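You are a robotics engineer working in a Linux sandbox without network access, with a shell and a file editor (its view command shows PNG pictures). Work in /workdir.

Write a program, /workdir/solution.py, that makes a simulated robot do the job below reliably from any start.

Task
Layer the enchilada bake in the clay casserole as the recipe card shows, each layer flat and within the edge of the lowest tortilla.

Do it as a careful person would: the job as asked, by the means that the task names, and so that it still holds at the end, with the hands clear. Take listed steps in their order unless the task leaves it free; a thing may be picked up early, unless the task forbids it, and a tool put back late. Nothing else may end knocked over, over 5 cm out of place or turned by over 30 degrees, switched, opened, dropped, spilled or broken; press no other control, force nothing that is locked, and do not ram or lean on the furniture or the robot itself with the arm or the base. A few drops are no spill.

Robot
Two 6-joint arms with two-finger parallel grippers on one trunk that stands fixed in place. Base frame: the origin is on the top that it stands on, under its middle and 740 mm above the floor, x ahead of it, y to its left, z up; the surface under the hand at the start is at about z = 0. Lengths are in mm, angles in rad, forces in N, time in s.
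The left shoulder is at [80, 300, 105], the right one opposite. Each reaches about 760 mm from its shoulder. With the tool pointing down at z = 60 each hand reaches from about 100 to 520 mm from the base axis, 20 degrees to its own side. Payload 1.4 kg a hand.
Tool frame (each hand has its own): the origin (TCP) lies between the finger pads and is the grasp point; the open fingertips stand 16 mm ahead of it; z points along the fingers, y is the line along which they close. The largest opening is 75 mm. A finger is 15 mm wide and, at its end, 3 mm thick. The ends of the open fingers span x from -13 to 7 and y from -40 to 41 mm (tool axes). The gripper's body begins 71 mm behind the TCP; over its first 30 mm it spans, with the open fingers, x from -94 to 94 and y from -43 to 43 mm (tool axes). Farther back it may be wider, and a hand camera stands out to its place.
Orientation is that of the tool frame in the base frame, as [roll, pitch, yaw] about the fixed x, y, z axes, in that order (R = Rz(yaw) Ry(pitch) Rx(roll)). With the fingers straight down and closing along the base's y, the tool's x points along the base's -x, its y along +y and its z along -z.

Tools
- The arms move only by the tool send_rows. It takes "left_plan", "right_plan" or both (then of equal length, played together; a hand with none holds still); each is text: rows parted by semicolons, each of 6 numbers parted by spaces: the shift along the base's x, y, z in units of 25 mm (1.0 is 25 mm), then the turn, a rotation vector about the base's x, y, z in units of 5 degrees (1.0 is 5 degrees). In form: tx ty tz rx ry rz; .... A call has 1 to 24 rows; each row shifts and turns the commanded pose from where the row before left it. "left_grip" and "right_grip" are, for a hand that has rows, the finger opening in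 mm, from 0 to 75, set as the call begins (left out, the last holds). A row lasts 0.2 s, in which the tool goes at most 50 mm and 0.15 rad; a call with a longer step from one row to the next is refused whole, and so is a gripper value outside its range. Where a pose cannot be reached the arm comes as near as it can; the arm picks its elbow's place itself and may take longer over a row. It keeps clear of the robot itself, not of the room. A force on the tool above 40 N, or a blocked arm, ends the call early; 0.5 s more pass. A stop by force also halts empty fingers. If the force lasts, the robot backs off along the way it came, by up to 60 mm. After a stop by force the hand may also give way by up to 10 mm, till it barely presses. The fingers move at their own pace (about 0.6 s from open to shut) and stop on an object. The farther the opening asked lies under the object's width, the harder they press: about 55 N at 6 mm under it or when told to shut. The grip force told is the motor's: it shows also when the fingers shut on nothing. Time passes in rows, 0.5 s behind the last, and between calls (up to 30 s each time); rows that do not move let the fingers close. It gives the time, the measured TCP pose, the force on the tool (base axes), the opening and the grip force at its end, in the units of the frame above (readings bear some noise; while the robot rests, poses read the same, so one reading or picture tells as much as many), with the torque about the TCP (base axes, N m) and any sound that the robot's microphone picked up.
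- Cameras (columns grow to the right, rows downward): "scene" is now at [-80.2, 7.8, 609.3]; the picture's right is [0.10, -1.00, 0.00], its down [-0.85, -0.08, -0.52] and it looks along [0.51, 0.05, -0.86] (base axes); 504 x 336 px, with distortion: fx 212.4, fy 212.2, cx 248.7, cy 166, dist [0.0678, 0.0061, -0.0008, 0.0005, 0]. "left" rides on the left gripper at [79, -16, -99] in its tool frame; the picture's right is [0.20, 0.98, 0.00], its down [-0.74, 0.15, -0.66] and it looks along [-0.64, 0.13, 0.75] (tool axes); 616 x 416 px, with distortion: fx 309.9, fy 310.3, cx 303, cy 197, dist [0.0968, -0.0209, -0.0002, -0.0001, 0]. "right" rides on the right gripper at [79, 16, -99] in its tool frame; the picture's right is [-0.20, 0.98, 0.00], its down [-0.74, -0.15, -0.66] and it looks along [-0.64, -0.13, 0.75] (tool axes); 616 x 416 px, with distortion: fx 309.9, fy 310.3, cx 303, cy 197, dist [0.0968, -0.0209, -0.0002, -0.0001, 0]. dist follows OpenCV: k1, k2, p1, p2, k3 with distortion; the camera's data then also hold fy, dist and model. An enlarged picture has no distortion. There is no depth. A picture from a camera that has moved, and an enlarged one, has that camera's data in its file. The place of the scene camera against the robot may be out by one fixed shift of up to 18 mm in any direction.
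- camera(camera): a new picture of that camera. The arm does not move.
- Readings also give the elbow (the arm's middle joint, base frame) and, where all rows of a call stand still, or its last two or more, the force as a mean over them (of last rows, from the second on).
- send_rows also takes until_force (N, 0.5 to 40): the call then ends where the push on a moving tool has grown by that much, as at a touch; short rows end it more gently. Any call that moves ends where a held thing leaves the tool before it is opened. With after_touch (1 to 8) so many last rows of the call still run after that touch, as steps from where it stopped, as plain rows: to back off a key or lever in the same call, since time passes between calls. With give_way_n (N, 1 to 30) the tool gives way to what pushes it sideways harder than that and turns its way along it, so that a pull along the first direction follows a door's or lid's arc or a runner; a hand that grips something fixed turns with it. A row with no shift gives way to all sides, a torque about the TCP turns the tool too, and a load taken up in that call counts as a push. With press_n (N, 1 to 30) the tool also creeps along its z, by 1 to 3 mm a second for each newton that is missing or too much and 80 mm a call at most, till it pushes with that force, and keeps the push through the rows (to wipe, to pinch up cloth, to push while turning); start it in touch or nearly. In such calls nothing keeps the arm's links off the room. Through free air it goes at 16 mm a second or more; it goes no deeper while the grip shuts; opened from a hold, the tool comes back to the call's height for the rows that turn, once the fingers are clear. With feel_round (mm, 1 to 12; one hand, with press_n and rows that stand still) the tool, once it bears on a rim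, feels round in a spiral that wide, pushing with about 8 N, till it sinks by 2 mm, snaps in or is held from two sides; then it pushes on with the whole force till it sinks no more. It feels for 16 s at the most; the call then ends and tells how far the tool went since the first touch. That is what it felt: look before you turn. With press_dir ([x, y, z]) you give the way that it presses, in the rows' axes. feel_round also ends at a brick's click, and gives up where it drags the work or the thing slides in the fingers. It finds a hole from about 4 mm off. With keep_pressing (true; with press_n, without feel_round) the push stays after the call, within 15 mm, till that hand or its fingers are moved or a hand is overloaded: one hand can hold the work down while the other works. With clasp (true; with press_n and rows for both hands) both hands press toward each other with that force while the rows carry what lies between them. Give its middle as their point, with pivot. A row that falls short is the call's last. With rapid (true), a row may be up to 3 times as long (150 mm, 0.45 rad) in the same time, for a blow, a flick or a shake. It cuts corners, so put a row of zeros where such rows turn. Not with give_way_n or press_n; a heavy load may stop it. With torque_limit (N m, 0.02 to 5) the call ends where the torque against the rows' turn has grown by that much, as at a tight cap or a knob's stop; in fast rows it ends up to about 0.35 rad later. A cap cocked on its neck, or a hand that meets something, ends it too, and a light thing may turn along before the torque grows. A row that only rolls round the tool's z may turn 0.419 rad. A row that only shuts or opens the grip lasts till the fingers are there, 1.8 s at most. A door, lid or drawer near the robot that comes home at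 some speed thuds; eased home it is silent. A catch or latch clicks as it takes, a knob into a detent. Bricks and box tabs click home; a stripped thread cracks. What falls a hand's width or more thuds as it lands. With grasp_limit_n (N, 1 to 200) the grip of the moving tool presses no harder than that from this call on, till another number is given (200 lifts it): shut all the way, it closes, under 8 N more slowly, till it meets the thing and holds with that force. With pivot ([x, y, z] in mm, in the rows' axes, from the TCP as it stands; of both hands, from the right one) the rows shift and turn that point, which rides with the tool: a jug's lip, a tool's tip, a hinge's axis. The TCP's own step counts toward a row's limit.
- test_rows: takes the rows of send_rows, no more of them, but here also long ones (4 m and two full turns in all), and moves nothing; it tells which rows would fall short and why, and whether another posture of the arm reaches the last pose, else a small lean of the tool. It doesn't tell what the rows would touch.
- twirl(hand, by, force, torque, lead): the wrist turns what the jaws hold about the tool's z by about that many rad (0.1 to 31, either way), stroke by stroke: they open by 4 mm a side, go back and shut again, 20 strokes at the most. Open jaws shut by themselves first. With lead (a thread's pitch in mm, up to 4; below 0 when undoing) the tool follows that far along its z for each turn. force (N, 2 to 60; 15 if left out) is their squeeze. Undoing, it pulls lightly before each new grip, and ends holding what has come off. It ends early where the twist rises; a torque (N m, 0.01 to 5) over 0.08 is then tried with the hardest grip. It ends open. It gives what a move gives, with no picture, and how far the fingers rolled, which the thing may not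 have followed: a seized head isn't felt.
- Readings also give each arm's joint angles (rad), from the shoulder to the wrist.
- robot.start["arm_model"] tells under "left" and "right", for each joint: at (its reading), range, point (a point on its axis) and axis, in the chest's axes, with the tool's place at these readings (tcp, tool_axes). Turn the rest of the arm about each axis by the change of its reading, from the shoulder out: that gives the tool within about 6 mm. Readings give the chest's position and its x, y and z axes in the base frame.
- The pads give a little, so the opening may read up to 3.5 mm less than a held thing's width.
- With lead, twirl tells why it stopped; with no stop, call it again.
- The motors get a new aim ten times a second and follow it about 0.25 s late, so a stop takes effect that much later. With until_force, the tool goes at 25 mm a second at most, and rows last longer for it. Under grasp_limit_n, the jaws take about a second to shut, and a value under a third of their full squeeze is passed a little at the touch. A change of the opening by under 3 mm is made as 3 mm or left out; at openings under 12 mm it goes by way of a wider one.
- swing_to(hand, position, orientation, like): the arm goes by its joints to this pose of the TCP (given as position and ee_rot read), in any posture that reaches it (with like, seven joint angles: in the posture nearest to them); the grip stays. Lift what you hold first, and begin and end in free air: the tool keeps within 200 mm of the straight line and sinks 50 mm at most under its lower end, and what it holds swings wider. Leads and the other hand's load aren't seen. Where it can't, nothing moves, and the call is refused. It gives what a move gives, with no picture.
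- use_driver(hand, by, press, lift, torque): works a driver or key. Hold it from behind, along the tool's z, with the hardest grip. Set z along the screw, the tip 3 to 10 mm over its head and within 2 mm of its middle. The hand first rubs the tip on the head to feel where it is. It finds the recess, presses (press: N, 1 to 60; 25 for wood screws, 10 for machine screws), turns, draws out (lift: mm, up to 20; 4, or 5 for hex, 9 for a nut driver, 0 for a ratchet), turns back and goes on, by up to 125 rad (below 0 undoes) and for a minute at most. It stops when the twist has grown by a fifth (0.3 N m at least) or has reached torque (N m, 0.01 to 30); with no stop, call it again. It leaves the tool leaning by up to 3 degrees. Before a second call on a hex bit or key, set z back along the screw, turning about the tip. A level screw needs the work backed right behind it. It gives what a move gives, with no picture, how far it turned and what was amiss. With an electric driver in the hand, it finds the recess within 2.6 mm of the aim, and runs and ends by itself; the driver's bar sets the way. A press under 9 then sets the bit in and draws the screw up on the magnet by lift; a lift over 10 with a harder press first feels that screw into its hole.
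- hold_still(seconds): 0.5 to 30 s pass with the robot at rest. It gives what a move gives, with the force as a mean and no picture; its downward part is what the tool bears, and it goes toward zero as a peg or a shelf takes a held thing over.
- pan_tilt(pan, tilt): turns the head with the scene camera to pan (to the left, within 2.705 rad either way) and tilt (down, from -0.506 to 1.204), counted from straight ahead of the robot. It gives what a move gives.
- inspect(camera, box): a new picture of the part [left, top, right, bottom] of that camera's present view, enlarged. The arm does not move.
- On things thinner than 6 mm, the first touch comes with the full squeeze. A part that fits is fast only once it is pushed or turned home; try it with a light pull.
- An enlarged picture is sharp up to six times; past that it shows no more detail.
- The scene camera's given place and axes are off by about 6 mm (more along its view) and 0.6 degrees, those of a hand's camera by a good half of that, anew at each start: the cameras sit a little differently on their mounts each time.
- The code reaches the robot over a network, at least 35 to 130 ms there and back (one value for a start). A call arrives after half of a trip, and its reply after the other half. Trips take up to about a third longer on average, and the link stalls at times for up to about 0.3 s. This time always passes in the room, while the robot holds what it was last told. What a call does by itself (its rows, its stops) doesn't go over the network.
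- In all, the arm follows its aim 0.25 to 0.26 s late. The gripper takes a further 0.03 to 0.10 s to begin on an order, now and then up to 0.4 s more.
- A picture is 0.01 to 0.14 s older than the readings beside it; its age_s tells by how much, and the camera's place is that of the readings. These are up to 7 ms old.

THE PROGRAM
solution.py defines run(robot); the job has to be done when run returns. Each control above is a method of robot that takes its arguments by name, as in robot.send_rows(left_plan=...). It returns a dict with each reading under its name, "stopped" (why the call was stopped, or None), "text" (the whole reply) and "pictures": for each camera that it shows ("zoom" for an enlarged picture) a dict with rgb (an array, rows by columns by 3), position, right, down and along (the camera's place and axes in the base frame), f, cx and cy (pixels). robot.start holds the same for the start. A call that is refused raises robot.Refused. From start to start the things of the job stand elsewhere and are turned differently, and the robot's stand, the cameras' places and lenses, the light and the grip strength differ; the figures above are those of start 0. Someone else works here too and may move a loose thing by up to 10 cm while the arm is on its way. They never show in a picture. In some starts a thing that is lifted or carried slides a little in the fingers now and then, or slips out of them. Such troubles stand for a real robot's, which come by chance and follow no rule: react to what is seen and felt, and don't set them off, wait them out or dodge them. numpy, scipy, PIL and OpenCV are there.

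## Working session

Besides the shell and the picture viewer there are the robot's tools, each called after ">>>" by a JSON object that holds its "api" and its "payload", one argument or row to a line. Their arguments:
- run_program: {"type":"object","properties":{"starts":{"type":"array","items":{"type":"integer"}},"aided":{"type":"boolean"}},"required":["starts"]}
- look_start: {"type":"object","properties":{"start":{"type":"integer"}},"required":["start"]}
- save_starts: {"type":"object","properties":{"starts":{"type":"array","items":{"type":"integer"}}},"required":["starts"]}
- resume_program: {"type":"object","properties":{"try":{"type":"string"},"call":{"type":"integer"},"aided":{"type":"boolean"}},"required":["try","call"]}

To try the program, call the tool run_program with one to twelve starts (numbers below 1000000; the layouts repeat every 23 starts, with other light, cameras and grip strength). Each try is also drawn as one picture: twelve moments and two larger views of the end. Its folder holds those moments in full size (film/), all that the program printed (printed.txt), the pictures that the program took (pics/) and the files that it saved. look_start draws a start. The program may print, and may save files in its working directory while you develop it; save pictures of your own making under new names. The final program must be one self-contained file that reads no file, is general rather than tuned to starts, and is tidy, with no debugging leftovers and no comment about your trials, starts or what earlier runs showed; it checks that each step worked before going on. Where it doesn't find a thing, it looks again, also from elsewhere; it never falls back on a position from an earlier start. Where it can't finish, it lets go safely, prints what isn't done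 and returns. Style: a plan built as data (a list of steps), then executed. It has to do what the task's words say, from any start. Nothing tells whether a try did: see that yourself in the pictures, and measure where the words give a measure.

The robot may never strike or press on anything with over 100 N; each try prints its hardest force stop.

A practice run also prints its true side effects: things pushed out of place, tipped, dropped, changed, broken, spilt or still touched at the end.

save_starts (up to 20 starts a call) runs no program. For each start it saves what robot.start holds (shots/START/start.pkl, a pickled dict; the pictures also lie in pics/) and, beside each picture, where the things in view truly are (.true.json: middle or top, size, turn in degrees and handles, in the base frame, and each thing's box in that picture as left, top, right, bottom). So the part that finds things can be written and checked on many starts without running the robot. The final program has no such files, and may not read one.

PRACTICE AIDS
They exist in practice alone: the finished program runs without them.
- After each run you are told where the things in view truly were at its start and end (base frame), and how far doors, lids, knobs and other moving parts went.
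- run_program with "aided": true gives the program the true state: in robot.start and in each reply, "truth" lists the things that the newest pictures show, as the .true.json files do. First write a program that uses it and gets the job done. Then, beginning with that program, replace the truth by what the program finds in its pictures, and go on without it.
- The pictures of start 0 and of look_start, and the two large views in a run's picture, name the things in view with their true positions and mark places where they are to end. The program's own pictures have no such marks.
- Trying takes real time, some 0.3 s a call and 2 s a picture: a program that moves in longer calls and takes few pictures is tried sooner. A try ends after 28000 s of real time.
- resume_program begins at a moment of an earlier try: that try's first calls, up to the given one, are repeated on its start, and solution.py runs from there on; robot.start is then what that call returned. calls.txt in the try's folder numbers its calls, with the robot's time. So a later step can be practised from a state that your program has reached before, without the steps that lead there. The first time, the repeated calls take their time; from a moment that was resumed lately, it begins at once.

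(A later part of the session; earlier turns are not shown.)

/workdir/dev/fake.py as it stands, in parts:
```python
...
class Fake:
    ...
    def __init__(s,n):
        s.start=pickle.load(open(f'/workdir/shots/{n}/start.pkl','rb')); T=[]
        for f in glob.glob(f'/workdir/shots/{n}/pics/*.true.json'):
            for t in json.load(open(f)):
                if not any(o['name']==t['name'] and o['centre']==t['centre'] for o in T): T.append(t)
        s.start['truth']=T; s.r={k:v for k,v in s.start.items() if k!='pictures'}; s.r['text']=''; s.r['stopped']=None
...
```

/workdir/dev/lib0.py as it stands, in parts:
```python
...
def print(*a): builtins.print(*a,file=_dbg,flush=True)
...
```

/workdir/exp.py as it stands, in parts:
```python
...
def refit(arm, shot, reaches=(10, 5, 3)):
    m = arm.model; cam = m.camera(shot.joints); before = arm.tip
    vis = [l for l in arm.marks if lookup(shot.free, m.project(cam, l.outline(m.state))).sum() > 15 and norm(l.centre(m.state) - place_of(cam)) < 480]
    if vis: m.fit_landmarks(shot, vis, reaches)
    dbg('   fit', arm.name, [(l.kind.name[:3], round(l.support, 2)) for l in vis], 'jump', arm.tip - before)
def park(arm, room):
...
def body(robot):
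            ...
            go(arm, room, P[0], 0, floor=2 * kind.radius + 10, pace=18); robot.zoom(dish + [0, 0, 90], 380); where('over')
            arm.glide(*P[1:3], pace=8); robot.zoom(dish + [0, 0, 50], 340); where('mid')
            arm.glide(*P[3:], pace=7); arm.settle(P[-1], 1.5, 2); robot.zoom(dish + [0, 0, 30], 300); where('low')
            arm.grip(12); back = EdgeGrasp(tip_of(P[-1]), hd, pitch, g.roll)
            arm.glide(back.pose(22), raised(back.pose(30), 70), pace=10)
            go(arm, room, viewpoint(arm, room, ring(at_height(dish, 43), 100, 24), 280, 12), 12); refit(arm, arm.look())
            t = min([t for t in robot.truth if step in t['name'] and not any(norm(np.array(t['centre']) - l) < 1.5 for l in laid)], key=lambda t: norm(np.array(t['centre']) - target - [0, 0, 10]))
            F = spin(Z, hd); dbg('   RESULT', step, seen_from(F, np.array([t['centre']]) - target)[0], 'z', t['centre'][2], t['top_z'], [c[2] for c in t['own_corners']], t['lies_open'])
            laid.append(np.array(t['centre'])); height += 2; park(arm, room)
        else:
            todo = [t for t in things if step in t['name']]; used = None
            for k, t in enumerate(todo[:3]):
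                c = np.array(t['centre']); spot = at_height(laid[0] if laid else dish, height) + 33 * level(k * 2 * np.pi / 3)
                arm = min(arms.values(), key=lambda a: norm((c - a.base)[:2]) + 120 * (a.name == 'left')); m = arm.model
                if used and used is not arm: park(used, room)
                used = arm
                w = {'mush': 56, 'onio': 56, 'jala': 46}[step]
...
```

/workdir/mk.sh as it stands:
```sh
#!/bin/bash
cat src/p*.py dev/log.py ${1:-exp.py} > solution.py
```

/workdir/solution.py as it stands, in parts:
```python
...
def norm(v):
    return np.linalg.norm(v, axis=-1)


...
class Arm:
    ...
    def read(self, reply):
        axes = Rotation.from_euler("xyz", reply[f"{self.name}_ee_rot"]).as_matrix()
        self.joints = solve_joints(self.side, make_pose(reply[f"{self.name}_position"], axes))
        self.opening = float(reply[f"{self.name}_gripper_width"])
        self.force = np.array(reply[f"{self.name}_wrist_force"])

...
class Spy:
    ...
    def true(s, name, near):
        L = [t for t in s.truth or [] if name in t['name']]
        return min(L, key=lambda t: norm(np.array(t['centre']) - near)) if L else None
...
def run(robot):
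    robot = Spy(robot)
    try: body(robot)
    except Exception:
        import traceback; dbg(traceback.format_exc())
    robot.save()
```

```bash
cd /workdir; sed -i "s/for t in json.load(open(f)):/for t in json.load(open(f))['things']:/" dev/fake.py; ./mk.sh; mkdir -p tmp/f; cd tmp/f && time python3 -c "import sys; sys.path.insert(0,'/workdir/dev'); from fake import Fake; exec(open('/workdir/solution.py').read()); find_slats=lambda *a:(0.,3.,1.); run(Fake(0))"; cat dbg.txt | cut -c1-200 | head -80; python3 -c "
import json; d=json.load(open('/workdir/shots/0/pics/000_scene.true.json')); print(d.keys()); 
for t in d['things'][:30]: print(t)" | cut -c1-400
```

```text
   fit left [('tor', np.float64(0.0)), ('tor', np.float64(0.0)), ('tor', np.float64(0.0)), ('cas', np.float64(0.0))] jump [0. 0. 0.]
   fit left [('tor', np.float64(0.0)), ('tor', np.float64(0.0)), ('tor', np.float64(0.0))] jump [0. 0. 0.]
   fit left [('tor', np.float64(0.0)), ('tor', np.float64(0.0)), ('tor', np.float64(0.0)), ('cas', np.float64(0.0))] jump [0. 0. 0.]
   fit left [('tor', np.float64(0.0)), ('cas', np.float64(0.0))] jump [0. 0. 0.]
   fit left [('tor', np.float64(0.0)), ('cas', np.float64(0.0))] jump [0. 0. 0.]
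   fit left [('tor', np.float64(0.0)), ('tor', np.float64(0.0)), ('tor', np.float64(0.0)), ('cas', np.float64(0.0))] jump [0. 0. 0.]
   fit left [('tor', np.float64(0.0)), ('tor', np.float64(0.0)), ('tor', np.float64(0.0))] jump [0. 0. 0.]
   fit left [('tor', np.float64(0.0)), ('tor', np.float64(0.0)), ('tor', np.float64(0.0)), ('cas', np.float64(0.0))] jump [0. 0. 0.]
   fit left [('tor', np.float64(0.0)), ('cas', np.float64(0.0))] jump [0. 0. 0.]
   fit left [('tor', np.float64(0.0)), ('cas', np.float64(0.0))] jump [0. 0. 0.]
left [ 0.  -2.1  0.   0.   0.   0.   1.9  2.4 15.  10.   0.   0.   0.   0.   0.   0.   0.   0.   0. ]
   fit right [] jump [0. 0. 0.]
   fit right [('che', np.float64(0.0)), ('che', np.float64(0.0))] jump [0. 0. 0.]
   fit right [('che', np.float64(0.0)), ('che', np.float64(0.0)), ('che', np.float64(0.0))] jump [0. 0. 0.]
   fit right [('che', np.float64(0.0)), ('che', np.float64(0.0))] jump [0. 0. 0.]
   fit right [('che', np.float64(0.0)), ('che', np.float64(0.0)), ('che', np.float64(0.0))] jump [0. 0. 0.]
   fit right [] jump [0. 0. 0.]
   fit right [('che', np.float64(0.0)), ('che', np.float64(0.0))] jump [0. 0. 0.]
   fit right [('che', np.float64(0.0)), ('che', np.float64(0.0)), ('che', np.float64(0.0))] jump [0. 0. 0.]
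   fit right [('che', np.float64(0.0)), ('che', np.float64(0.0))] jump [0. 0. 0.]
   fit right [('che', np.float64(0.0)), ('che', np.float64(0.0)), ('che', np.float64(0.0))] jump [0. 0. 0.]
right [ 0.  -2.1  0.   0.   0.   0.   1.9  2.4 15.  10.   0.   0.   0.   0.   0.   0.   0.   0.   0. ]
== tort t 59.60000000000027
   fit left [('tor', np.float64(0.0)), ('tor', np.float64(0.0)), ('tor', np.float64(0.0))] jump [0. 0. 0.]
   slats 0.0 (3.0, 1.0) centre [258. 362.  19.] [258.0, 362.0, 19.0]
   edge -0.08532468296292822 [ -2.7  57.  -90. ]
   fit left [('tor', np.float64(0.0)), ('tor', np.float64(0.0)), ('tor', np.float64(0.0))] jump [0. 0. 0.]
   pre [1.2 0.4 4.3]
   in [-1.1 -0.7 -4.8] [-0.4 -0.1 -0.4]
   shut 2.0 [1.3 0.5 4.4] [-0.4 -0.1 -0.4]
   sheet moved [0. 0. 0.]
   up 2.0 [244.  363.2 159.1]
   lay [-30.4  66.  -90. ]
    over tip [ 45.5  -0.5 171.2] centre [-198.9  153.6   12. ] corners [[-134.0, 131.0, 11.0], [-175.0, 218.0, 12.0], [-264.0, 177.0, 12.0], [-221.0, 88.0, 12.0]] 1.0
    mid tip [ 8.7 -0.2 74.5] centre [-198.9  153.6   12. ] corners [[-134.0, 131.0, 11.0], [-175.0, 218.0, 12.0], [-264.0, 177.0, 12.0], [-221.0, 88.0, 12.0]] 1.0
    low tip [-46.1   0.7   8.7] centre [-198.9  153.6   12. ] corners [[-134.0, 131.0, 11.0], [-175.0, 218.0, 12.0], [-264.0, 177.0, 12.0], [-221.0, 88.0, 12.0]] 1.0
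   fit left [('cas', np.float64(0.0))] jump [0. 0. 0.]
   RESULT tort [-198.9  153.6   12. ] z 19.0 19.0 [18.0, 19.0, 19.0, 19.0] 1.0
== chee t 100.80000000000052
   fit right [('che', np.float64(0.0)), ('che', np.float64(0.0)), ('cas', np.float64(0.0))] jump [0. 0. 0.]
   slats 0.0 (3.0, 1.0) centre [ 282. -118.   19.] [282.0, -118.0, 19.0]
   edge -0.3401502424221392 [ -3.4  57.  -90. ]
   fit right [('che', np.float64(0.0)), ('cas', np.float64(0.0))] jump [0. 0. 0.]
   pre [1.1 2.  5.3]
   in [-1.1 -2.8 -5.7] [0.6 0.4 0.5]
   shut 2.0 [1.3 2.3 5.3] [0.6 0.4 0.5]
   sheet moved [0. 0. 0.]
   up 2.0 [ 281.5 -117.2  132.1]
Traceback (most recent call last):
  File "<string>", line 979, in run
  File "<string>", line 928, in body
  File "<string>", line 835, in choose_trailing
Trouble: the right arm can't lay a sheet in the casserole

dict_keys(['time_s', 'things'])
{'name': 'sauced tortilla', 'centre': [258.0, 362.0, 19.0], 'corners': [[193.0, 380.0, 19.0], [240.0, 294.0, 19.0], [329.0, 356.0, 19.0], [258.0, 432.0, 19.0]], 'top_z': 19.0, 'own_corners': [[303.0, 310.0, 18.0], [311.0, 406.0, 19.0], [214.0, 415.0, 19.0], [206.0, 317.0, 19.0]], 'lies_open': 1.0, 'box': [138, 141, 173, 178]}
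{'name': 'sauced tortilla', 'centre': [273.0, 527.0, 19.0], 'corners': [[213.0, 492.0, 18.0], [291.0, 462.0, 19.0], [338.0, 553.0, 19.0], [242.0, 591.0, 19.0]], 'top_z': 19.0, 'own_corners': [[338.0, 505.0, 19.0], [295.0, 592.0, 19.0], [207.0, 550.0, 19.0], [250.0, 461.0, 19.0]], 'lies_open': 1.0, 'box': [76, 136, 107, 168]}
{'name': 'sauced tortilla', 'centre': [413.0, 432.0, 19.0], 'corners': [[352.0, 404.0, 19.0], [436.0, 366.0, 19.0], [477.0, 462.0, 19.0], [377.0, 492.0, 19.0]], 'top_z': 19.0, 'own_corners': [[481.0, 447.0, 19.0], [399.0, 499.0, 19.0], [347.0, 418.0, 19.0], [428.0, 364.0, 19.0]], 'lies_open': 1.0, 'box': [134, 107, 166, 136]}
{'name': 'cheese slice', 'centre': [282.0, -118.0, 19.0], 'corners': [[231.0, -95.0, 19.0], [264.0, -172.0, 19.0], [338.0, -130.0, 19.0], [286.0, -62.0, 19.0]], 'top_z': 19.0, 'own_corners': [[313.0, -165.0, 19.0], [328.0, -87.0, 19.0], [251.0, -72.0, 19.0], [235.0, -150.0, 19.0]], 'lies_open': 1.0, 'box': [282, 152, 318, 183]}
{'name': 'cheese slice', 'centre': [256.0, -248.0, 19.0], 'corners': [[201.0, -260.0, 19.0], [255.0, -304.0, 19.0], [313.0, -242.0, 19.0], [243.0, -192.0, 19.0]], 'top_z': 19.0, 'own_corners': [[303.0, -278.0, 19.0], [285.0, -201.0, 19.0], [208.0, -218.0, 19.0], [225.0, -296.0, 19.0]], 'lies_open': 1.0, 'box': [325, 162, 363, 195]}
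{'name': 'cheese slice', 'centre': [230.0, -377.0, 19.0], 'corners': [[175.0, -378.0, 19.0], [230.0, -434.0, 19.0], [287.0, -377.0, 19.0], [221.0, -322.0, 19.0]], 'top_z': 19.0, 'own_corners': [[286.0, -385.0, 19.0], [238.0, -323.0, 19.0], [175.0, -369.0, 19.0], [221.0, -433.0, 19.0]], 'lies_open': 1.0, 'box': [370, 173, 401, 204]}
{'name': 'mushroom slice', 'centre': [544.0, -336.0, 13.0], 'size': [39.0, 36.0, 10.0], 'yaw': 103.0, 'tilt': 0, 'foot_top_z': [8.0, 18.0], 'box': [358, 111, 365, 118]}
{'name': 'mushroom slice', 'centre': [414.0, -219.0, 13.0], 'size': [39.0, 36.0, 10.0], 'yaw': -90.0, 'tilt': 0, 'foot_top_z': [8.0, 18.0], 'box': [322, 133, 335, 143]}
{'name': 'mushroom slice', 'centre': [414.0, -299.0, 13.0], 'size': [39.0, 36.0, 10.0], 'yaw': -83.0, 'tilt': 0, 'foot_top_z': [8.0, 18.0], 'box': [346, 135, 360, 145]}
{'name': 'onion slice', 'centre': [511.0, -141.0, 13.0], 'size': [45.0, 22.0, 10.0], 'yaw': -139.0, 'tilt': 0, 'foot_top_z': [8.0, 18.0], 'box': [299, 112, 309, 121]}
{'name': 'onion slice', 'centre': [596.0, -124.0, 5.0], 'size': [45.0, 22.0, 10.0], 'yaw': 88.0, 'tilt': 0, 'foot_top_z': [0.0, 10.0], 'box': [294, 98, 306, 105]}
{'name': 'onion slice', 'centre': [498.0, -63.0, 5.0], 'size': [45.0, 22.0, 10.0], 'yaw': -70.0, 'tilt': 0, 'foot_top_z': [0.0, 10.0], 'box': [279, 115, 290, 122]}
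{'name': 'jalapeno ring', 'centre': [436.0, -59.0, 5.0], 'size': [28.0, 28.0, 10.0], 'yaw': 172.0, 'tilt': 0, 'foot_top_z': [0.0, 10.0], 'box': [278, 127, 286, 135]}
{'name': 'jalapeno ring', 'centre': [622.0, -341.0, 5.0], 'size': [28.0, 28.0, 10.0], 'yaw': 172.0, 'tilt': 0, 'foot_top_z': [0.0, 10.0]}
{'name': 'jalapeno ring', 'centre': [487.0, -208.0, 13.0], 'size': [28.0, 28.0, 10.0], 'yaw': -179.0, 'tilt': 0, 'foot_top_z': [8.0, 18.0], 'box': [320, 119, 328, 126]}
{'name': 'clay casserole', 'centre': [352.0, 129.0, 22.0], 'size': [200.0, 200.0, 43.0], 'yaw': -96.0, 'tilt': 0, 'foot_top_z': [0.0, 43.0], 'box': [196, 116, 257, 168]}
real	0m5.664s
user	0m7.037s
sys	0m0.184s
```

View /workdir/start0/pics/000_scene.png

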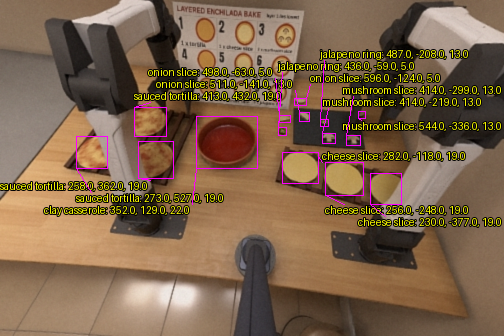

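```bash
cd /workdir; python3 - <<'E'
s=open('exp.py').read()
s=s.replace("laid.append(np.array(t['centre'])); height += 2","laid.append(np.array(t['centre']) if norm((t['centre'] - dish)[:2]) < 40 else dish); height += 2")
s=s.replace("round(l.support, 2)","round(float(l.support), 2)")
open('exp.py','w').write(s)
E
./mk.sh; cd tmp/f; for n in 0 3 10 12 7; do python3 -c "import sys; sys.path.insert(0,'/workdir/dev'); from fake import Fake; exec(open('/workdir/solution.py').read()); find_slats=lambda *a:(0.,3.,1.); run(Fake($n))"; echo "#### $n"; grep -E "==|edge|lay|hd|put|Trouble|Error|line" dbg.txt | cut -c1-150; done
```

```text
#### 0
== tort t 59.60000000000027
   edge -0.08532468296292822 [ -2.7  57.  -90. ]
   lay [-30.4  66.  -90. ]
== chee t 100.80000000000052
   edge -0.3401502424221392 [ -3.4  57.  -90. ]
   lay [ 55.8  58.  -90. ]
== mush t 150.7999999999997
  mush [ 544. -336.   13.] 103.0 0 right hd [285.  70.   2.] spare 0.15 clear 53 -1.7284603435146628
   put [30. 66.] spare 0.29 clear 27 -1.5505061296376912
  mush [ 414. -219.   13.] -90.0 0 right hd [90. 74.  0.] spare 0.41 clear 55 -2.2330872929516077
   put [90. 66.] spare 0.25 clear 27 -1.1197252292313136
  mush [ 414. -299.   13.] -83.0 0 right hd [277.5  74.    0.5] spare 0.39 clear 55 -2.2156340004316655
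   put [30. 74.] spare 0.26 clear 20 -1.9303191932237314
== tort t 255.39999999999554
   edge -0.4529117232276472 [ -2.7  57.  -90. ]
   lay [-30.4  58.  -90. ]
== chee t 295.3999999999946
   edge 0.04283042775686585 [ -3.4  57.  -90. ]
   lay [ 55.8  58.  -90. ]
== onio t 347.3999999999932
  onio [ 511. -141.   13.] -139.0 0 right hd [45. 74.  4.] spare 0.39 clear 17 -2.093460952792061
   put [60. 66.] spare 0.27 clear 26 -1.2712651115554752
  onio [ 596. -124.    5.] 88.0 0 right hd [67.5 54.  20.5] spare 0.43 clear 8 -0.1501186469249286
   put [110.  54.] spare 0.37 clear 16 -2.0774431692220583
  onio [498. -63.   5.] -70.0 0 right hd [15. 70. 85.] spare 0.52 clear 15 -1.2867823466389585
   put [40. 70.] spare 0.38 clear 25 -2.144945352636994
== tort t 453.3999999999908
   edge -0.4529117232276472 [ -2.7  57.  -90. ]
   lay [-30.4  58.  -90. ]
== chee t 496.19999999998976
   edge 0.020090877600431156 [-3.4 57.  90. ]
   lay [55.8 58.  90. ]
== jala t 542.999999999995
  jala [436. -59.   5.] 172.0 0 right hd [ 0. 74.  0.] spare 0.50 clear 47 -2.2330872929516077
   put [30. 62.] spare 0.34 clear 33 -0.881348843309682
  jala [ 622. -341.    5.] 172.0 0 right hd [ 0. 62.  0.] spare 0.57 clear 31 -1.8142082724729685
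   put [70. 62.] spare 0.44 clear 31 -2.0169815902559614
  jala [ 487. -208.   13.] -179.0 0 right hd [ 0. 74.  0.] spare 0.54 clear 55 -2.2330872929516077
   put [50. 74.] spare 0.14 clear 33 -1.7415069446472438
#### 3
== tort t 56.600000000000236
   edge -0.4529117232276472 [-2.7 57.  90. ]
  File "<string>", line 979, in run
  File "<string>", line 928, in body
  File "<string>", line 835, in choose_trailing
Trouble: the left arm can't lay a sheet in the casserole
#### 10
== tort t 57.20000000000024
   edge 0.0033213286928867602 [-2.7 57.  90. ]
   lay [-48.5  66.   90. ]
== chee t 106.60000000000056
   edge -0.15779358276144295 [ -3.4  57.  -90. ]
   lay [ 53.9  58.  -90. ]
== mush t 154.99999999999946
  mush [460.  33.   5.] -78.0 0 right hd [97.5 62.   4.5] spare 0.31 clear 19 -1.657128639793478
   put [90. 62.] spare 0.67 clear 16 -1.9890368346614797
  mush [ 433. -246.   13.] -25.0 0 right hd [337.5  74.    2.5] spare 0.61 clear 55 -2.1458208303518895
   put [30. 74.] spare 0.46 clear 19 -2.067729973595955
  mush [ 646. -469.    5.] 59.0 0 right hd [330.  54.  89.] spare 0.54 clear 11 -0.5126048970844332
   put [60. 54.] spare 0.83 clear 14 -1.6215685004014089
== tort t 268.799999999995
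   edge -0.3931561682204488 [ -2.7  57.  -90. ]
   lay [-48.5  58.  -90. ]
== chee t 309.799999999994
   edge 0.8945530241943689 [183.4  60.  -90. ]
  File "<string>", line 979, in run
  File "<string>", line 917, in body
  File "<string>", line 872, in go
  File "<string>", line 722, in route
Trouble: the right arm has no clear way
#### 12
== tort t 57.20000000000024
   edge -0.16169613372226027 [-2.7 57.  90. ]
   lay [-48.7  66.   90. ]
== chee t 107.60000000000058
   edge -0.143044057420874 [ -3.4  57.  -90. ]
   lay [ 53.3  58.  -90. ]
== mush t 156.79999999999936
  mush [ 602. -250.    5.] -134.0 0 right hd [60. 54. 14.] spare 0.44 clear 9 -0.48972199962608365
   put [70. 54.] spare 1.01 clear 15 -1.8525168293439032
  mush [ 505. -528.    5.] 131.0 0 right hd [307.5  74.    3.5] spare 0.33 clear 47 -2.110914245312005
   put [20. 74.] spare 0.43 clear 18 -1.9029748363588368
  mush [ 407. -513.    5.] -78.0 0 right hd [285.  74.   3.] spare 0.54 clear 47 -2.128367537831949
   put [10. 74.] spare 0.49 clear 17 -1.9478397824432143
== tort t 264.59999999999525
   edge -0.4529117232276472 [ -2.7  57.  -90. ]
   lay [-48.7  58.  -90. ]
== chee t 306.1999999999942
   edge -0.02740958031771701 [-3.4 57.  90. ]
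   lay [53.3 58.  90. ]
== onio t 348.3999999999932
  onio [475. -99.   5.] 175.0 0 right hd [352.5  74.    2.5] spare 0.45 clear 21 -2.1458208303518913
   put [10. 74.] spare 0.35 clear 28 -2.1391623464490985
  onio [ 387. -188.   10.] -88.0 14 right hd [90. 74.  2.] spare 0.47 clear 52 -2.1632741228718353
   put [120.  74.] spare 0.26 clear 30 -2.087849711583221
  onio [ 433. -411.   13.] 174.0 0 right hd [352.5  74.    1.5] spare 0.63 clear 55 -2.1807274153917775
   put [60. 74.] spare 0.52 clear 29 -2.0025905784282254
== tort t 446.9999999999911
   edge -0.4529117232276472 [ -2.7  57.  -90. ]
   lay [-48.7  58.  -90. ]
== chee t 490.99999999998994
   edge -0.2927974039323784 [-3.4 57.  90. ]
   lay [53.3 58.  90. ]
== jala t 535.7999999999937
  jala [453.  82.   5.] -26.0 0 right hd [15. 66.  0.] spare 0.31 clear 23 -1.953834612632515
   put [350.  66.] spare 0.30 clear 36 -1.9922037168102977
  jala [ 477. -253.   13.] -107.0 0 right hd [ 0. 74.  0.] spare 0.58 clear 28 -2.2330872929516077
   put [50. 74.] spare 0.39 clear 28 -2.0719730493218873
  jala [ 649. -344.    5.] 61.0 0 right hd [ 0. 58.  0.] spare 0.60 clear 21 -1.6745819323134223
   put [100.  58.] spare 0.61 clear 24 -1.850907024583056
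#### 7
== tort t 59.200000000000266
   edge -0.10393616064934214 [ -2.7  57.  -90. ]
   lay [-36.3  66.  -90. ]
== chee t 100.60000000000053
   edge -0.3401502424221392 [ -3.4  57.  -90. ]
   lay [ 63.5  58.  -90. ]
== mush t 150.3999999999997
  mush [ 409. -328.   13.] 93.0 0 right hd [90. 74.  3.] spare 0.33 clear 55 -2.1283675378319478
   put [60. 74.] spare 0.15 clear 23 -1.5084907471891573
  mush [473. -11.   5.] -142.0 0 right hd [37.5 74.   0.5] spare 0.34 clear 14 -2.098506933983848
   put [70. 70.] spare 0.36 clear 24 -1.6924533123944157
  mush [ 486. -230.   13.] -35.0 0 right hd [322.5  74.    2.5] spare 0.45 clear 55 -2.1458208303518913
   put [20. 74.] spare 0.30 clear 18 -2.0573065644929374
== tort t 249.7999999999958
   edge -0.4529117232276472 [ -2.7  57.  -90. ]
   lay [-36.3  58.  -90. ]
== chee t 291.79999999999467
   edge 0.019578396934870845 [ -3.4  57.  -90. ]
   lay [ 63.5  58.  -90. ]
== onio t 342.5999999999933
  onio [467. 117.   5.] -111.0 0 left hd [247.5  74.    1.5] spare 0.19 clear 37 -1.9963301122039159
   put [240.  74.] spare 0.27 clear 22 -2.0239967415987774
  onio [ 554. -164.   13.] 167.0 0 right hd [345.  70.   2.] spare 0.35 clear 34 -2.0236477827122887
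   put [50. 70.] spare 0.25 clear 27 -2.0446035441786763
  onio [ 695. -259.    5.] 71.0 0 right hd [352.5  50.   78.5] spare 0.33 clear 1 1.021762459489656
   put [ 0. 50.] spare 0.43 clear 15 -1.833542837991541
== tort t 461.59999999999036
   edge -0.4529117232276472 [ -2.7  57.  -90. ]
   lay [-36.3  58.  -90. ]
== chee t 503.9999999999893
   edge 0.03703975893064815 [-3.4 57.  90. ]
   lay [63.5 58.  90. ]
== jala t 549.7999999999951
  jala [ 477. -389.    5.] 115.0 0 right hd [ 0. 74.  0.] spare 0.60 clear 47 -2.2330872929516077
   put [60. 70.] spare 0.21 clear 29 -1.4386789523092185
  jala [ 635. -268.    5.] 15.0 0 right hd [ 0. 62.  0.] spare 0.47 clear 31 -1.8142082724729685
   put [70. 62.] spare 0.56 clear 31 -1.9640405884044685
  jala [ 702. -115.    5.] -49.0 0 right hd [ 0. 46.  0.] spare -1.00 clear -10 inf
```

>>> {"api": "run_program", "payload": {
  "starts": [0,7,12,4],
  "aided": true
}}

```text
start 0: the program ran to its end; ended at 120 s after 77 calls; force stops 0; side effects: none; picture: runs/011_start0/film.png
truly, at the start (base frame, mm): sauced tortilla middle [258.0, 362.0, 19.0], its own corners [[303.0, 310.0, 18.0], [311.0, 406.0, 19.0], [214.0, 415.0, 19.0], [206.0, 317.0, 19.0]], 100% lying open; sauced tortilla middle [273.0, 527.0, 19.0], its own corners [[338.0, 505.0, 19.0], [295.0, 592.0, 19.0], [207.0, 550.0, 19.0], [250.0, 461.0, 19.0]], 100% lying open; sauced tortilla middle [413.0, 432.0, 19.0], its own corners [[481.0, 447.0, 19.0], [399.0, 499.0, 19.0], [347.0, 418.0, 19.0], [428.0, 364.0, 19.0]], 100% lying open; cheese slice middle [282.0, -118.0, 19.0], its own corners [[313.0, -165.0, 19.0], [328.0, -87.0, 19.0], [251.0, -72.0, 19.0], [235.0, -150.0, 19.0]], 100% lying open; cheese slice middle [256.0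, -248.0, 19.0], its own corners [[303.0, -278.0, 19.0], [285.0, -201.0, 19.0], [208.0, -218.0, 19.0], [225.0, -296.0, 19.0]], 100% lying open; cheese slice middle [230.0, -377.0, 19.0], its own corners [[286.0, -385.0, 19.0], [238.0, -323.0, 19.0], [175.0, -369.0, 19.0], [221.0, -433.0, 19.0]], 100% lying open; mushroom slice middle [544.0, -336.0, 13.0], turned 103.0 degrees; mushroom slice middle [414.0, -219.0, 13.0], turned -90.0 degrees; mushroom slice middle [414.0, -299.0, 13.0], turned -83.0 degrees; onion slice middle [511.0, -141.0, 13.0], turned -139.0 degrees; onion slice middle [596.0, -124.0, 5.0], turned 88.0 degrees; onion slice middle [498.0, -63.0, 5.0], turned -70.0 degrees; jalapeno ring middle [436.0, -59.0, 5.0], turned 172.0 degrees; jalapeno ring middle [622.0, -341.0, 5.0], turned 172.0 degrees; jalapeno ring middle [487.0, -208.0, 13.0], turned -179.0 degrees; clay casserole middle [352.0, 129.0, 22.0], turned -96.0 degrees
truly, at the end (base frame, mm): sauced tortilla middle [258.0, 362.0, 19.0], its own corners [[303.0, 310.0, 18.0], [311.0, 406.0, 19.0], [214.0, 415.0, 19.0], [206.0, 317.0, 19.0]], 100% lying open; sauced tortilla middle [273.0, 527.0, 19.0], its own corners [[338.0, 505.0, 19.0], [295.0, 592.0, 19.0], [207.0, 550.0, 19.0], [250.0, 461.0, 19.0]], 100% lying open; sauced tortilla middle [413.0, 432.0, 19.0], its own corners [[481.0, 447.0, 19.0], [399.0, 499.0, 19.0], [347.0, 418.0, 19.0], [428.0, 364.0, 19.0]], 100% lying open; cheese slice middle [299.0, -104.0, 19.0], its own corners [[329.0, -151.0, 19.0], [346.0, -74.0, 19.0], [269.0, -56.0, 19.0], [251.0, -133.0, 19.0]], 100% lying open; cheese slice middle [270.0, -232.0, 19.0], its own corners [[316.0, -263.0, 19.0], [301.0, -186.0, 19.0], [223.0, -201.0, 19.0],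 [238.0, -279.0, 19.0]], 100% lying open; cheese slice middle [240.0, -361.0, 19.0], its own corners [[296.0, -370.0, 19.0], [250.0, -306.0, 19.0], [186.0, -351.0, 19.0], [230.0, -417.0, 19.0]], 100% lying open; mushroom slice middle [544.0, -336.0, 13.0], turned 103.0 degrees; mushroom slice middle [414.0, -219.0, 13.0], turned -90.0 degrees; mushroom slice middle [414.0, -299.0, 13.0], turned -83.0 degrees; onion slice middle [511.0, -141.0, 13.0], turned -139.0 degrees; onion slice middle [596.0, -124.0, 5.0], turned 88.0 degrees; onion slice middle [498.0, -63.0, 5.0], turned -70.0 degrees; jalapeno ring middle [436.0, -59.0, 5.0], turned 172.0 degrees; jalapeno ring middle [622.0, -341.0, 5.0], turned 172.0 degrees; jalapeno ring middle [487.0, -208.0, 13.0], turned -179.0 degrees; clay casserole middle [352.0, 129.0, 22.0], turned -96.0 degrees

start 7: the program ran to its end; ended at 159 s after 102 calls; force stops 0; side effects: none; picture: runs/011_start7/film.png
truly, at the start (base frame, mm): sauced tortilla middle [287.0, 370.0, 19.0], its own corners [[333.0, 320.0, 18.0], [337.0, 417.0, 19.0], [240.0, 421.0, 19.0], [236.0, 323.0, 19.0]], 100% lying open; sauced tortilla middle [294.0, 536.0, 19.0], its own corners [[360.0, 517.0, 19.0], [313.0, 602.0, 19.0], [227.0, 556.0, 19.0], [274.0, 469.0, 19.0]], 100% lying open; sauced tortilla middle [438.0, 447.0, 19.0], its own corners [[506.0, 465.0, 19.0], [421.0, 513.0, 19.0], [372.0, 430.0, 19.0], [456.0, 379.0, 19.0]], 100% lying open; cheese slice middle [277.0, -101.0, 19.0], its own corners [[308.0, -147.0, 19.0], [322.0, -69.0, 19.0], [245.0, -55.0, 19.0], [230.0, -133.0, 19.0]], 100% lying open; cheese slice middle [253.0, -231.0, 19.0], its own corners [[301.0, -260.0, 19.0], [282.0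, -183.0, 19.0], [205.0, -202.0, 19.0], [224.0, -279.0, 19.0]], 100% lying open; cheese slice middle [230.0, -361.0, 19.0], its own corners [[286.0, -368.0, 19.0], [237.0, -306.0, 19.0], [175.0, -354.0, 19.0], [223.0, -417.0, 19.0]], 100% lying open; mushroom slice middle [409.0, -328.0, 13.0], turned 93.0 degrees; mushroom slice middle [473.0, -11.0, 5.0], turned -142.0 degrees; mushroom slice middle [486.0, -230.0, 13.0], turned -35.0 degrees; onion slice middle [467.0, 117.0, 5.0], turned -111.0 degrees; onion slice middle [554.0, -164.0, 13.0], turned 167.0 degrees; onion slice middle [695.0, -259.0, 5.0], turned 71.0 degrees; jalapeno ring middle [477.0, -389.0, 5.0], turned 115.0 degrees; jalapeno ring middle [635.0, -268.0, 5.0], turned 15.0 degrees; jalapeno ring middle [702.0, -115.0, 5.0], turned -49.0 degrees; clay casserole middle [279.0, 139.0, 22.0], turned 177.0 degrees
truly, at the end (base frame, mm): sauced tortilla middle [272.0, 130.0, 8.0], its own corners [[307.0, 71.0, 9.0], [331.0, 165.0, 8.0], [237.0, 189.0, 10.0], [213.0, 95.0, 8.0]], 100% lying open; sauced tortilla middle [294.0, 534.0, 19.0], its own corners [[360.0, 516.0, 19.0], [313.0, 600.0, 19.0], [227.0, 554.0, 19.0], [275.0, 467.0, 19.0]], 100% lying open; sauced tortilla middle [439.0, 447.0, 19.0], its own corners [[507.0, 464.0, 19.0], [422.0, 512.0, 19.0], [373.0, 429.0, 19.0], [457.0, 379.0, 19.0]], 100% lying open; cheese slice middle [278.0, 134.0, 10.0], its own corners [[334.0, 133.0, 11.0], [279.0, 190.0, 10.0], [222.0, 136.0, 11.0], [276.0, 78.0, 11.0]], 100% lying open; cheese slice middle [254.0, -231.0, 19.0], its own corners [[301.0, -259.0, 19.0], [283.0, -183.0, 19.0], [206.0, -201.0, 19.0], [224.0, -279.0, 19.0]], 100% lying open; cheese slice middle [230.0, -360.0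, 19.0], its own corners [[286.0, -368.0, 19.0], [237.0, -306.0, 19.0], [175.0, -353.0, 19.0], [223.0, -417.0, 19.0]], 100% lying open; mushroom slice middle [409.0, -328.0, 13.0], turned 93.0 degrees; mushroom slice middle [473.0, -11.0, 5.0], turned -142.0 degrees; mushroom slice middle [486.0, -230.0, 13.0], turned -35.0 degrees; onion slice middle [467.0, 117.0, 5.0], turned -111.0 degrees; onion slice middle [554.0, -164.0, 13.0], turned 167.0 degrees; onion slice middle [695.0, -259.0, 5.0], turned 71.0 degrees; jalapeno ring middle [477.0, -389.0, 5.0], turned 115.0 degrees; jalapeno ring middle [635.0, -268.0, 5.0], turned 15.0 degrees; jalapeno ring middle [702.0, -115.0, 5.0], turned -49.0 degrees; clay casserole middle [279.0, 139.0, 22.0], turned 177.0 degrees

start 12: the program ran to its end; ended at 211 s after 117 calls; force stops 0; side effects: none; picture: runs/011_start12/film.png
truly, at the start (base frame, mm): sauced tortilla middle [296.0, 286.0, 19.0], its own corners [[344.0, 237.0, 18.0], [346.0, 334.0, 19.0], [249.0, 337.0, 19.0], [246.0, 239.0, 19.0]], 100% lying open; sauced tortilla middle [300.0, 452.0, 19.0], its own corners [[367.0, 434.0, 19.0], [319.0, 518.0, 19.0], [234.0, 471.0, 19.0], [282.0, 385.0, 19.0]], 100% lying open; sauced tortilla middle [446.0, 366.0, 19.0], its own corners [[514.0, 384.0, 19.0], [428.0, 431.0, 19.0], [381.0, 347.0, 19.0], [465.0, 298.0, 19.0]], 100% lying open; cheese slice middle [266.0, -189.0, 19.0], its own corners [[308.0, -226.0, 19.0], [303.0, -147.0, 19.0], [224.0, -152.0, 19.0], [229.0, -232.0, 19.0]], 100% lying open; cheese slice middle [275.0, -321.0, 19.0], its own corners [[329.0, -337.0, 19.0], [292.0, -268.0, 19.0], [221.0, -305.0, 19.0], [259.0, -375.0, 19.0]], 100% lying open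; cheese slice middle [284.0, -453.0, 19.0], its own corners [[341.0, -446.0, 19.0], [278.0, -398.0, 19.0], [230.0, -459.0, 19.0], [291.0, -509.0, 19.0]], 100% lying open; mushroom slice middle [602.0, -250.0, 5.0], turned -134.0 degrees; mushroom slice middle [505.0, -528.0, 5.0], turned 131.0 degrees; mushroom slice middle [407.0, -513.0, 5.0], turned -78.0 degrees; onion slice middle [475.0, -99.0, 5.0], turned 175.0 degrees; onion slice middle [387.0, -188.0, 10.0], turned -88.0 degrees; onion slice middle [433.0, -411.0, 13.0], turned 174.0 degrees; jalapeno ring middle [453.0, 82.0, 5.0], turned -26.0 degrees; jalapeno ring middle [477.0, -253.0, 13.0], turned -107.0 degrees; jalapeno ring middle [649.0, -344.0, 5.0], turned 61.0 degrees; clay casserole middle [302.0, 25.0, 22.0], turned -90.0 degrees
truly, at the end (base frame, mm): sauced tortilla middle [296.0, 286.0, 19.0], its own corners [[344.0, 237.0, 18.0], [346.0, 334.0, 19.0], [249.0, 337.0, 19.0], [246.0, 239.0, 19.0]], 100% lying open; sauced tortilla middle [300.0, 452.0, 19.0], its own corners [[367.0, 434.0, 19.0], [319.0, 518.0, 19.0], [234.0, 471.0, 19.0], [282.0, 385.0, 19.0]], 100% lying open; sauced tortilla middle [446.0, 366.0, 19.0], its own corners [[514.0, 384.0, 19.0], [428.0, 431.0, 19.0], [381.0, 347.0, 19.0], [465.0, 298.0, 19.0]], 100% lying open; cheese slice middle [276.0, -185.0, 19.0], its own corners [[320.0, -219.0, 19.0], [311.0, -141.0, 19.0], [232.0, -150.0, 19.0], [242.0, -229.0, 20.0]], 100% lying open; cheese slice middle [275.0, -321.0, 19.0], its own corners [[329.0, -337.0, 19.0], [292.0, -268.0, 19.0], [221.0, -305.0, 19.0], [259.0, -375.0, 19.0]], 100% lying open; cheese slice middle [284.0, -453.0, 19.0], its own corners [[341.0, -446.0, 19.0], [278.0, -398.0, 19.0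], [230.0, -459.0, 19.0], [291.0, -509.0, 19.0]], 100% lying open; mushroom slice middle [614.0, -228.0, 5.0], turned -109.0 degrees; mushroom slice middle [505.0, -528.0, 5.0], turned 131.0 degrees; mushroom slice middle [407.0, -513.0, 5.0], turned -78.0 degrees; onion slice middle [475.0, -99.0, 5.0], turned 175.0 degrees; onion slice middle [387.0, -188.0, 10.0], turned -88.0 degrees; onion slice middle [433.0, -411.0, 13.0], turned 174.0 degrees; jalapeno ring middle [453.0, 82.0, 5.0], turned -26.0 degrees; jalapeno ring middle [477.0, -253.0, 13.0], turned -107.0 degrees; clay casserole middle [302.0, 25.0, 22.0], turned -90.0 degrees; filling board middle [471.0, -319.0, 4.0], turned -90.0 degrees

start 4: the program ran to its end; ended at 570 s after 366 calls; force stops 0; side effects: none; picture: runs/011_start4/film.png
truly, at the start (base frame, mm): sauced tortilla middle [292.0, 360.0, 19.0], its own corners [[347.0, 319.0, 18.0], [333.0, 415.0, 19.0], [236.0, 402.0, 19.0], [250.0, 305.0, 19.0]], 100% lying open; sauced tortilla middle [269.0, 525.0, 19.0], its own corners [[337.0, 517.0, 19.0], [276.0, 592.0, 19.0], [200.0, 532.0, 19.0], [261.0, 455.0, 19.0]], 100% lying open; sauced tortilla middle [427.0, 463.0, 19.0], its own corners [[490.0, 493.0, 19.0], [398.0, 525.0, 19.0], [365.0, 434.0, 19.0], [456.0, 400.0, 19.0]], 100% lying open; cheese slice middle [237.0, -86.0, 19.0], its own corners [[275.0, -127.0, 19.0], [278.0, -48.0, 19.0], [199.0, -44.0, 19.0], [196.0, -124.0, 19.0]], 100% lying open; cheese slice middle [226.0, -350.0, 19.0], its own corners [[283.0, -349.0, 19.0], [225.0, -294.0, 19.0], [171.0, -350.0, 19.0], [226.0, -406.0, 19.0]], 100% lying open; mushroom slice middle [402.0, -103.0, 13.0], turned -39.0 degrees; mushroom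 slice middle [420.0, 67.0, 5.0], turned -170.0 degrees; mushroom slice middle [429.0, -192.0, 13.0], turned 125.0 degrees; onion slice middle [544.0, -323.0, 13.0], turned -137.0 degrees; onion slice middle [612.0, -166.0, 5.0], turned -122.0 degrees; jalapeno ring middle [416.0, -402.0, 5.0], turned -12.0 degrees; jalapeno ring middle [546.0, -383.0, 5.0], turned -127.0 degrees; clay casserole middle [276.0, 140.0, 22.0], turned -91.0 degrees; filling board middle [471.0, -219.0, 4.0], turned -90.0 degrees; square slatted rack middle [354.0, 453.0, 9.0], turned -82.0 degrees; long slatted rack middle [232.0, -218.0, 9.0], turned -92.0 degrees
truly, at the end (base frame, mm): sauced tortilla middle [306.0, 372.0, 18.0], its own corners [[360.0, 330.0, 18.0], [348.0, 426.0, 19.0], [251.0, 414.0, 19.0], [263.0, 319.0, 18.0]], 100% lying open; sauced tortilla middle [280.0, 134.0, 27.0], its own corners [[320.0, 84.0, 10.0], [334.0, 175.0, 30.0], [238.0, 187.0, 34.0], [226.0, 91.0, 30.0]], 100% lying open; sauced tortilla middle [285.0, 139.0, 17.0], its own corners [[348.0, 111.0, 12.0], [313.0, 199.0, 10.0], [224.0, 167.0, 17.0], [256.0, 76.0, 15.0]], 100% lying open; cheese slice middle [232.0, -218.0, 19.0], its own corners [[283.0, -240.0, 19.0], [254.0, -167.0, 19.0], [180.0, -195.0, 19.0], [209.0, -270.0, 19.0]], 100% lying open; cheese slice middle [226.0, -350.0, 19.0], its own corners [[283.0, -349.0, 19.0], [225.0, -294.0, 19.0], [171.0, -350.0, 19.0], [227.0, -406.0, 19.0]], 100% lying open; onion slice middle [262.0, 177.0, 26.0], turned -59.0 degrees; jalapeno ring middle [613.0, -111.0, 5.0], turned 179.0 degrees; jalapeno ring middle [314.0, 146.0, 38.0], turned 57.0 degrees; jalapeno ring middle [546.0, -383.0, 5.0], turned -127.0 degrees; clay casserole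 middle [276.0, 140.0, 22.0], turned -91.0 degrees; filling board middle [472.0, -216.0, 4.0], turned -91.0 degrees; square slatted rack middle [359.0, 455.0, 9.0], turned -81.0 degrees; long slatted rack middle [232.0, -218.0, 9.0], turned -92.0 degrees
```

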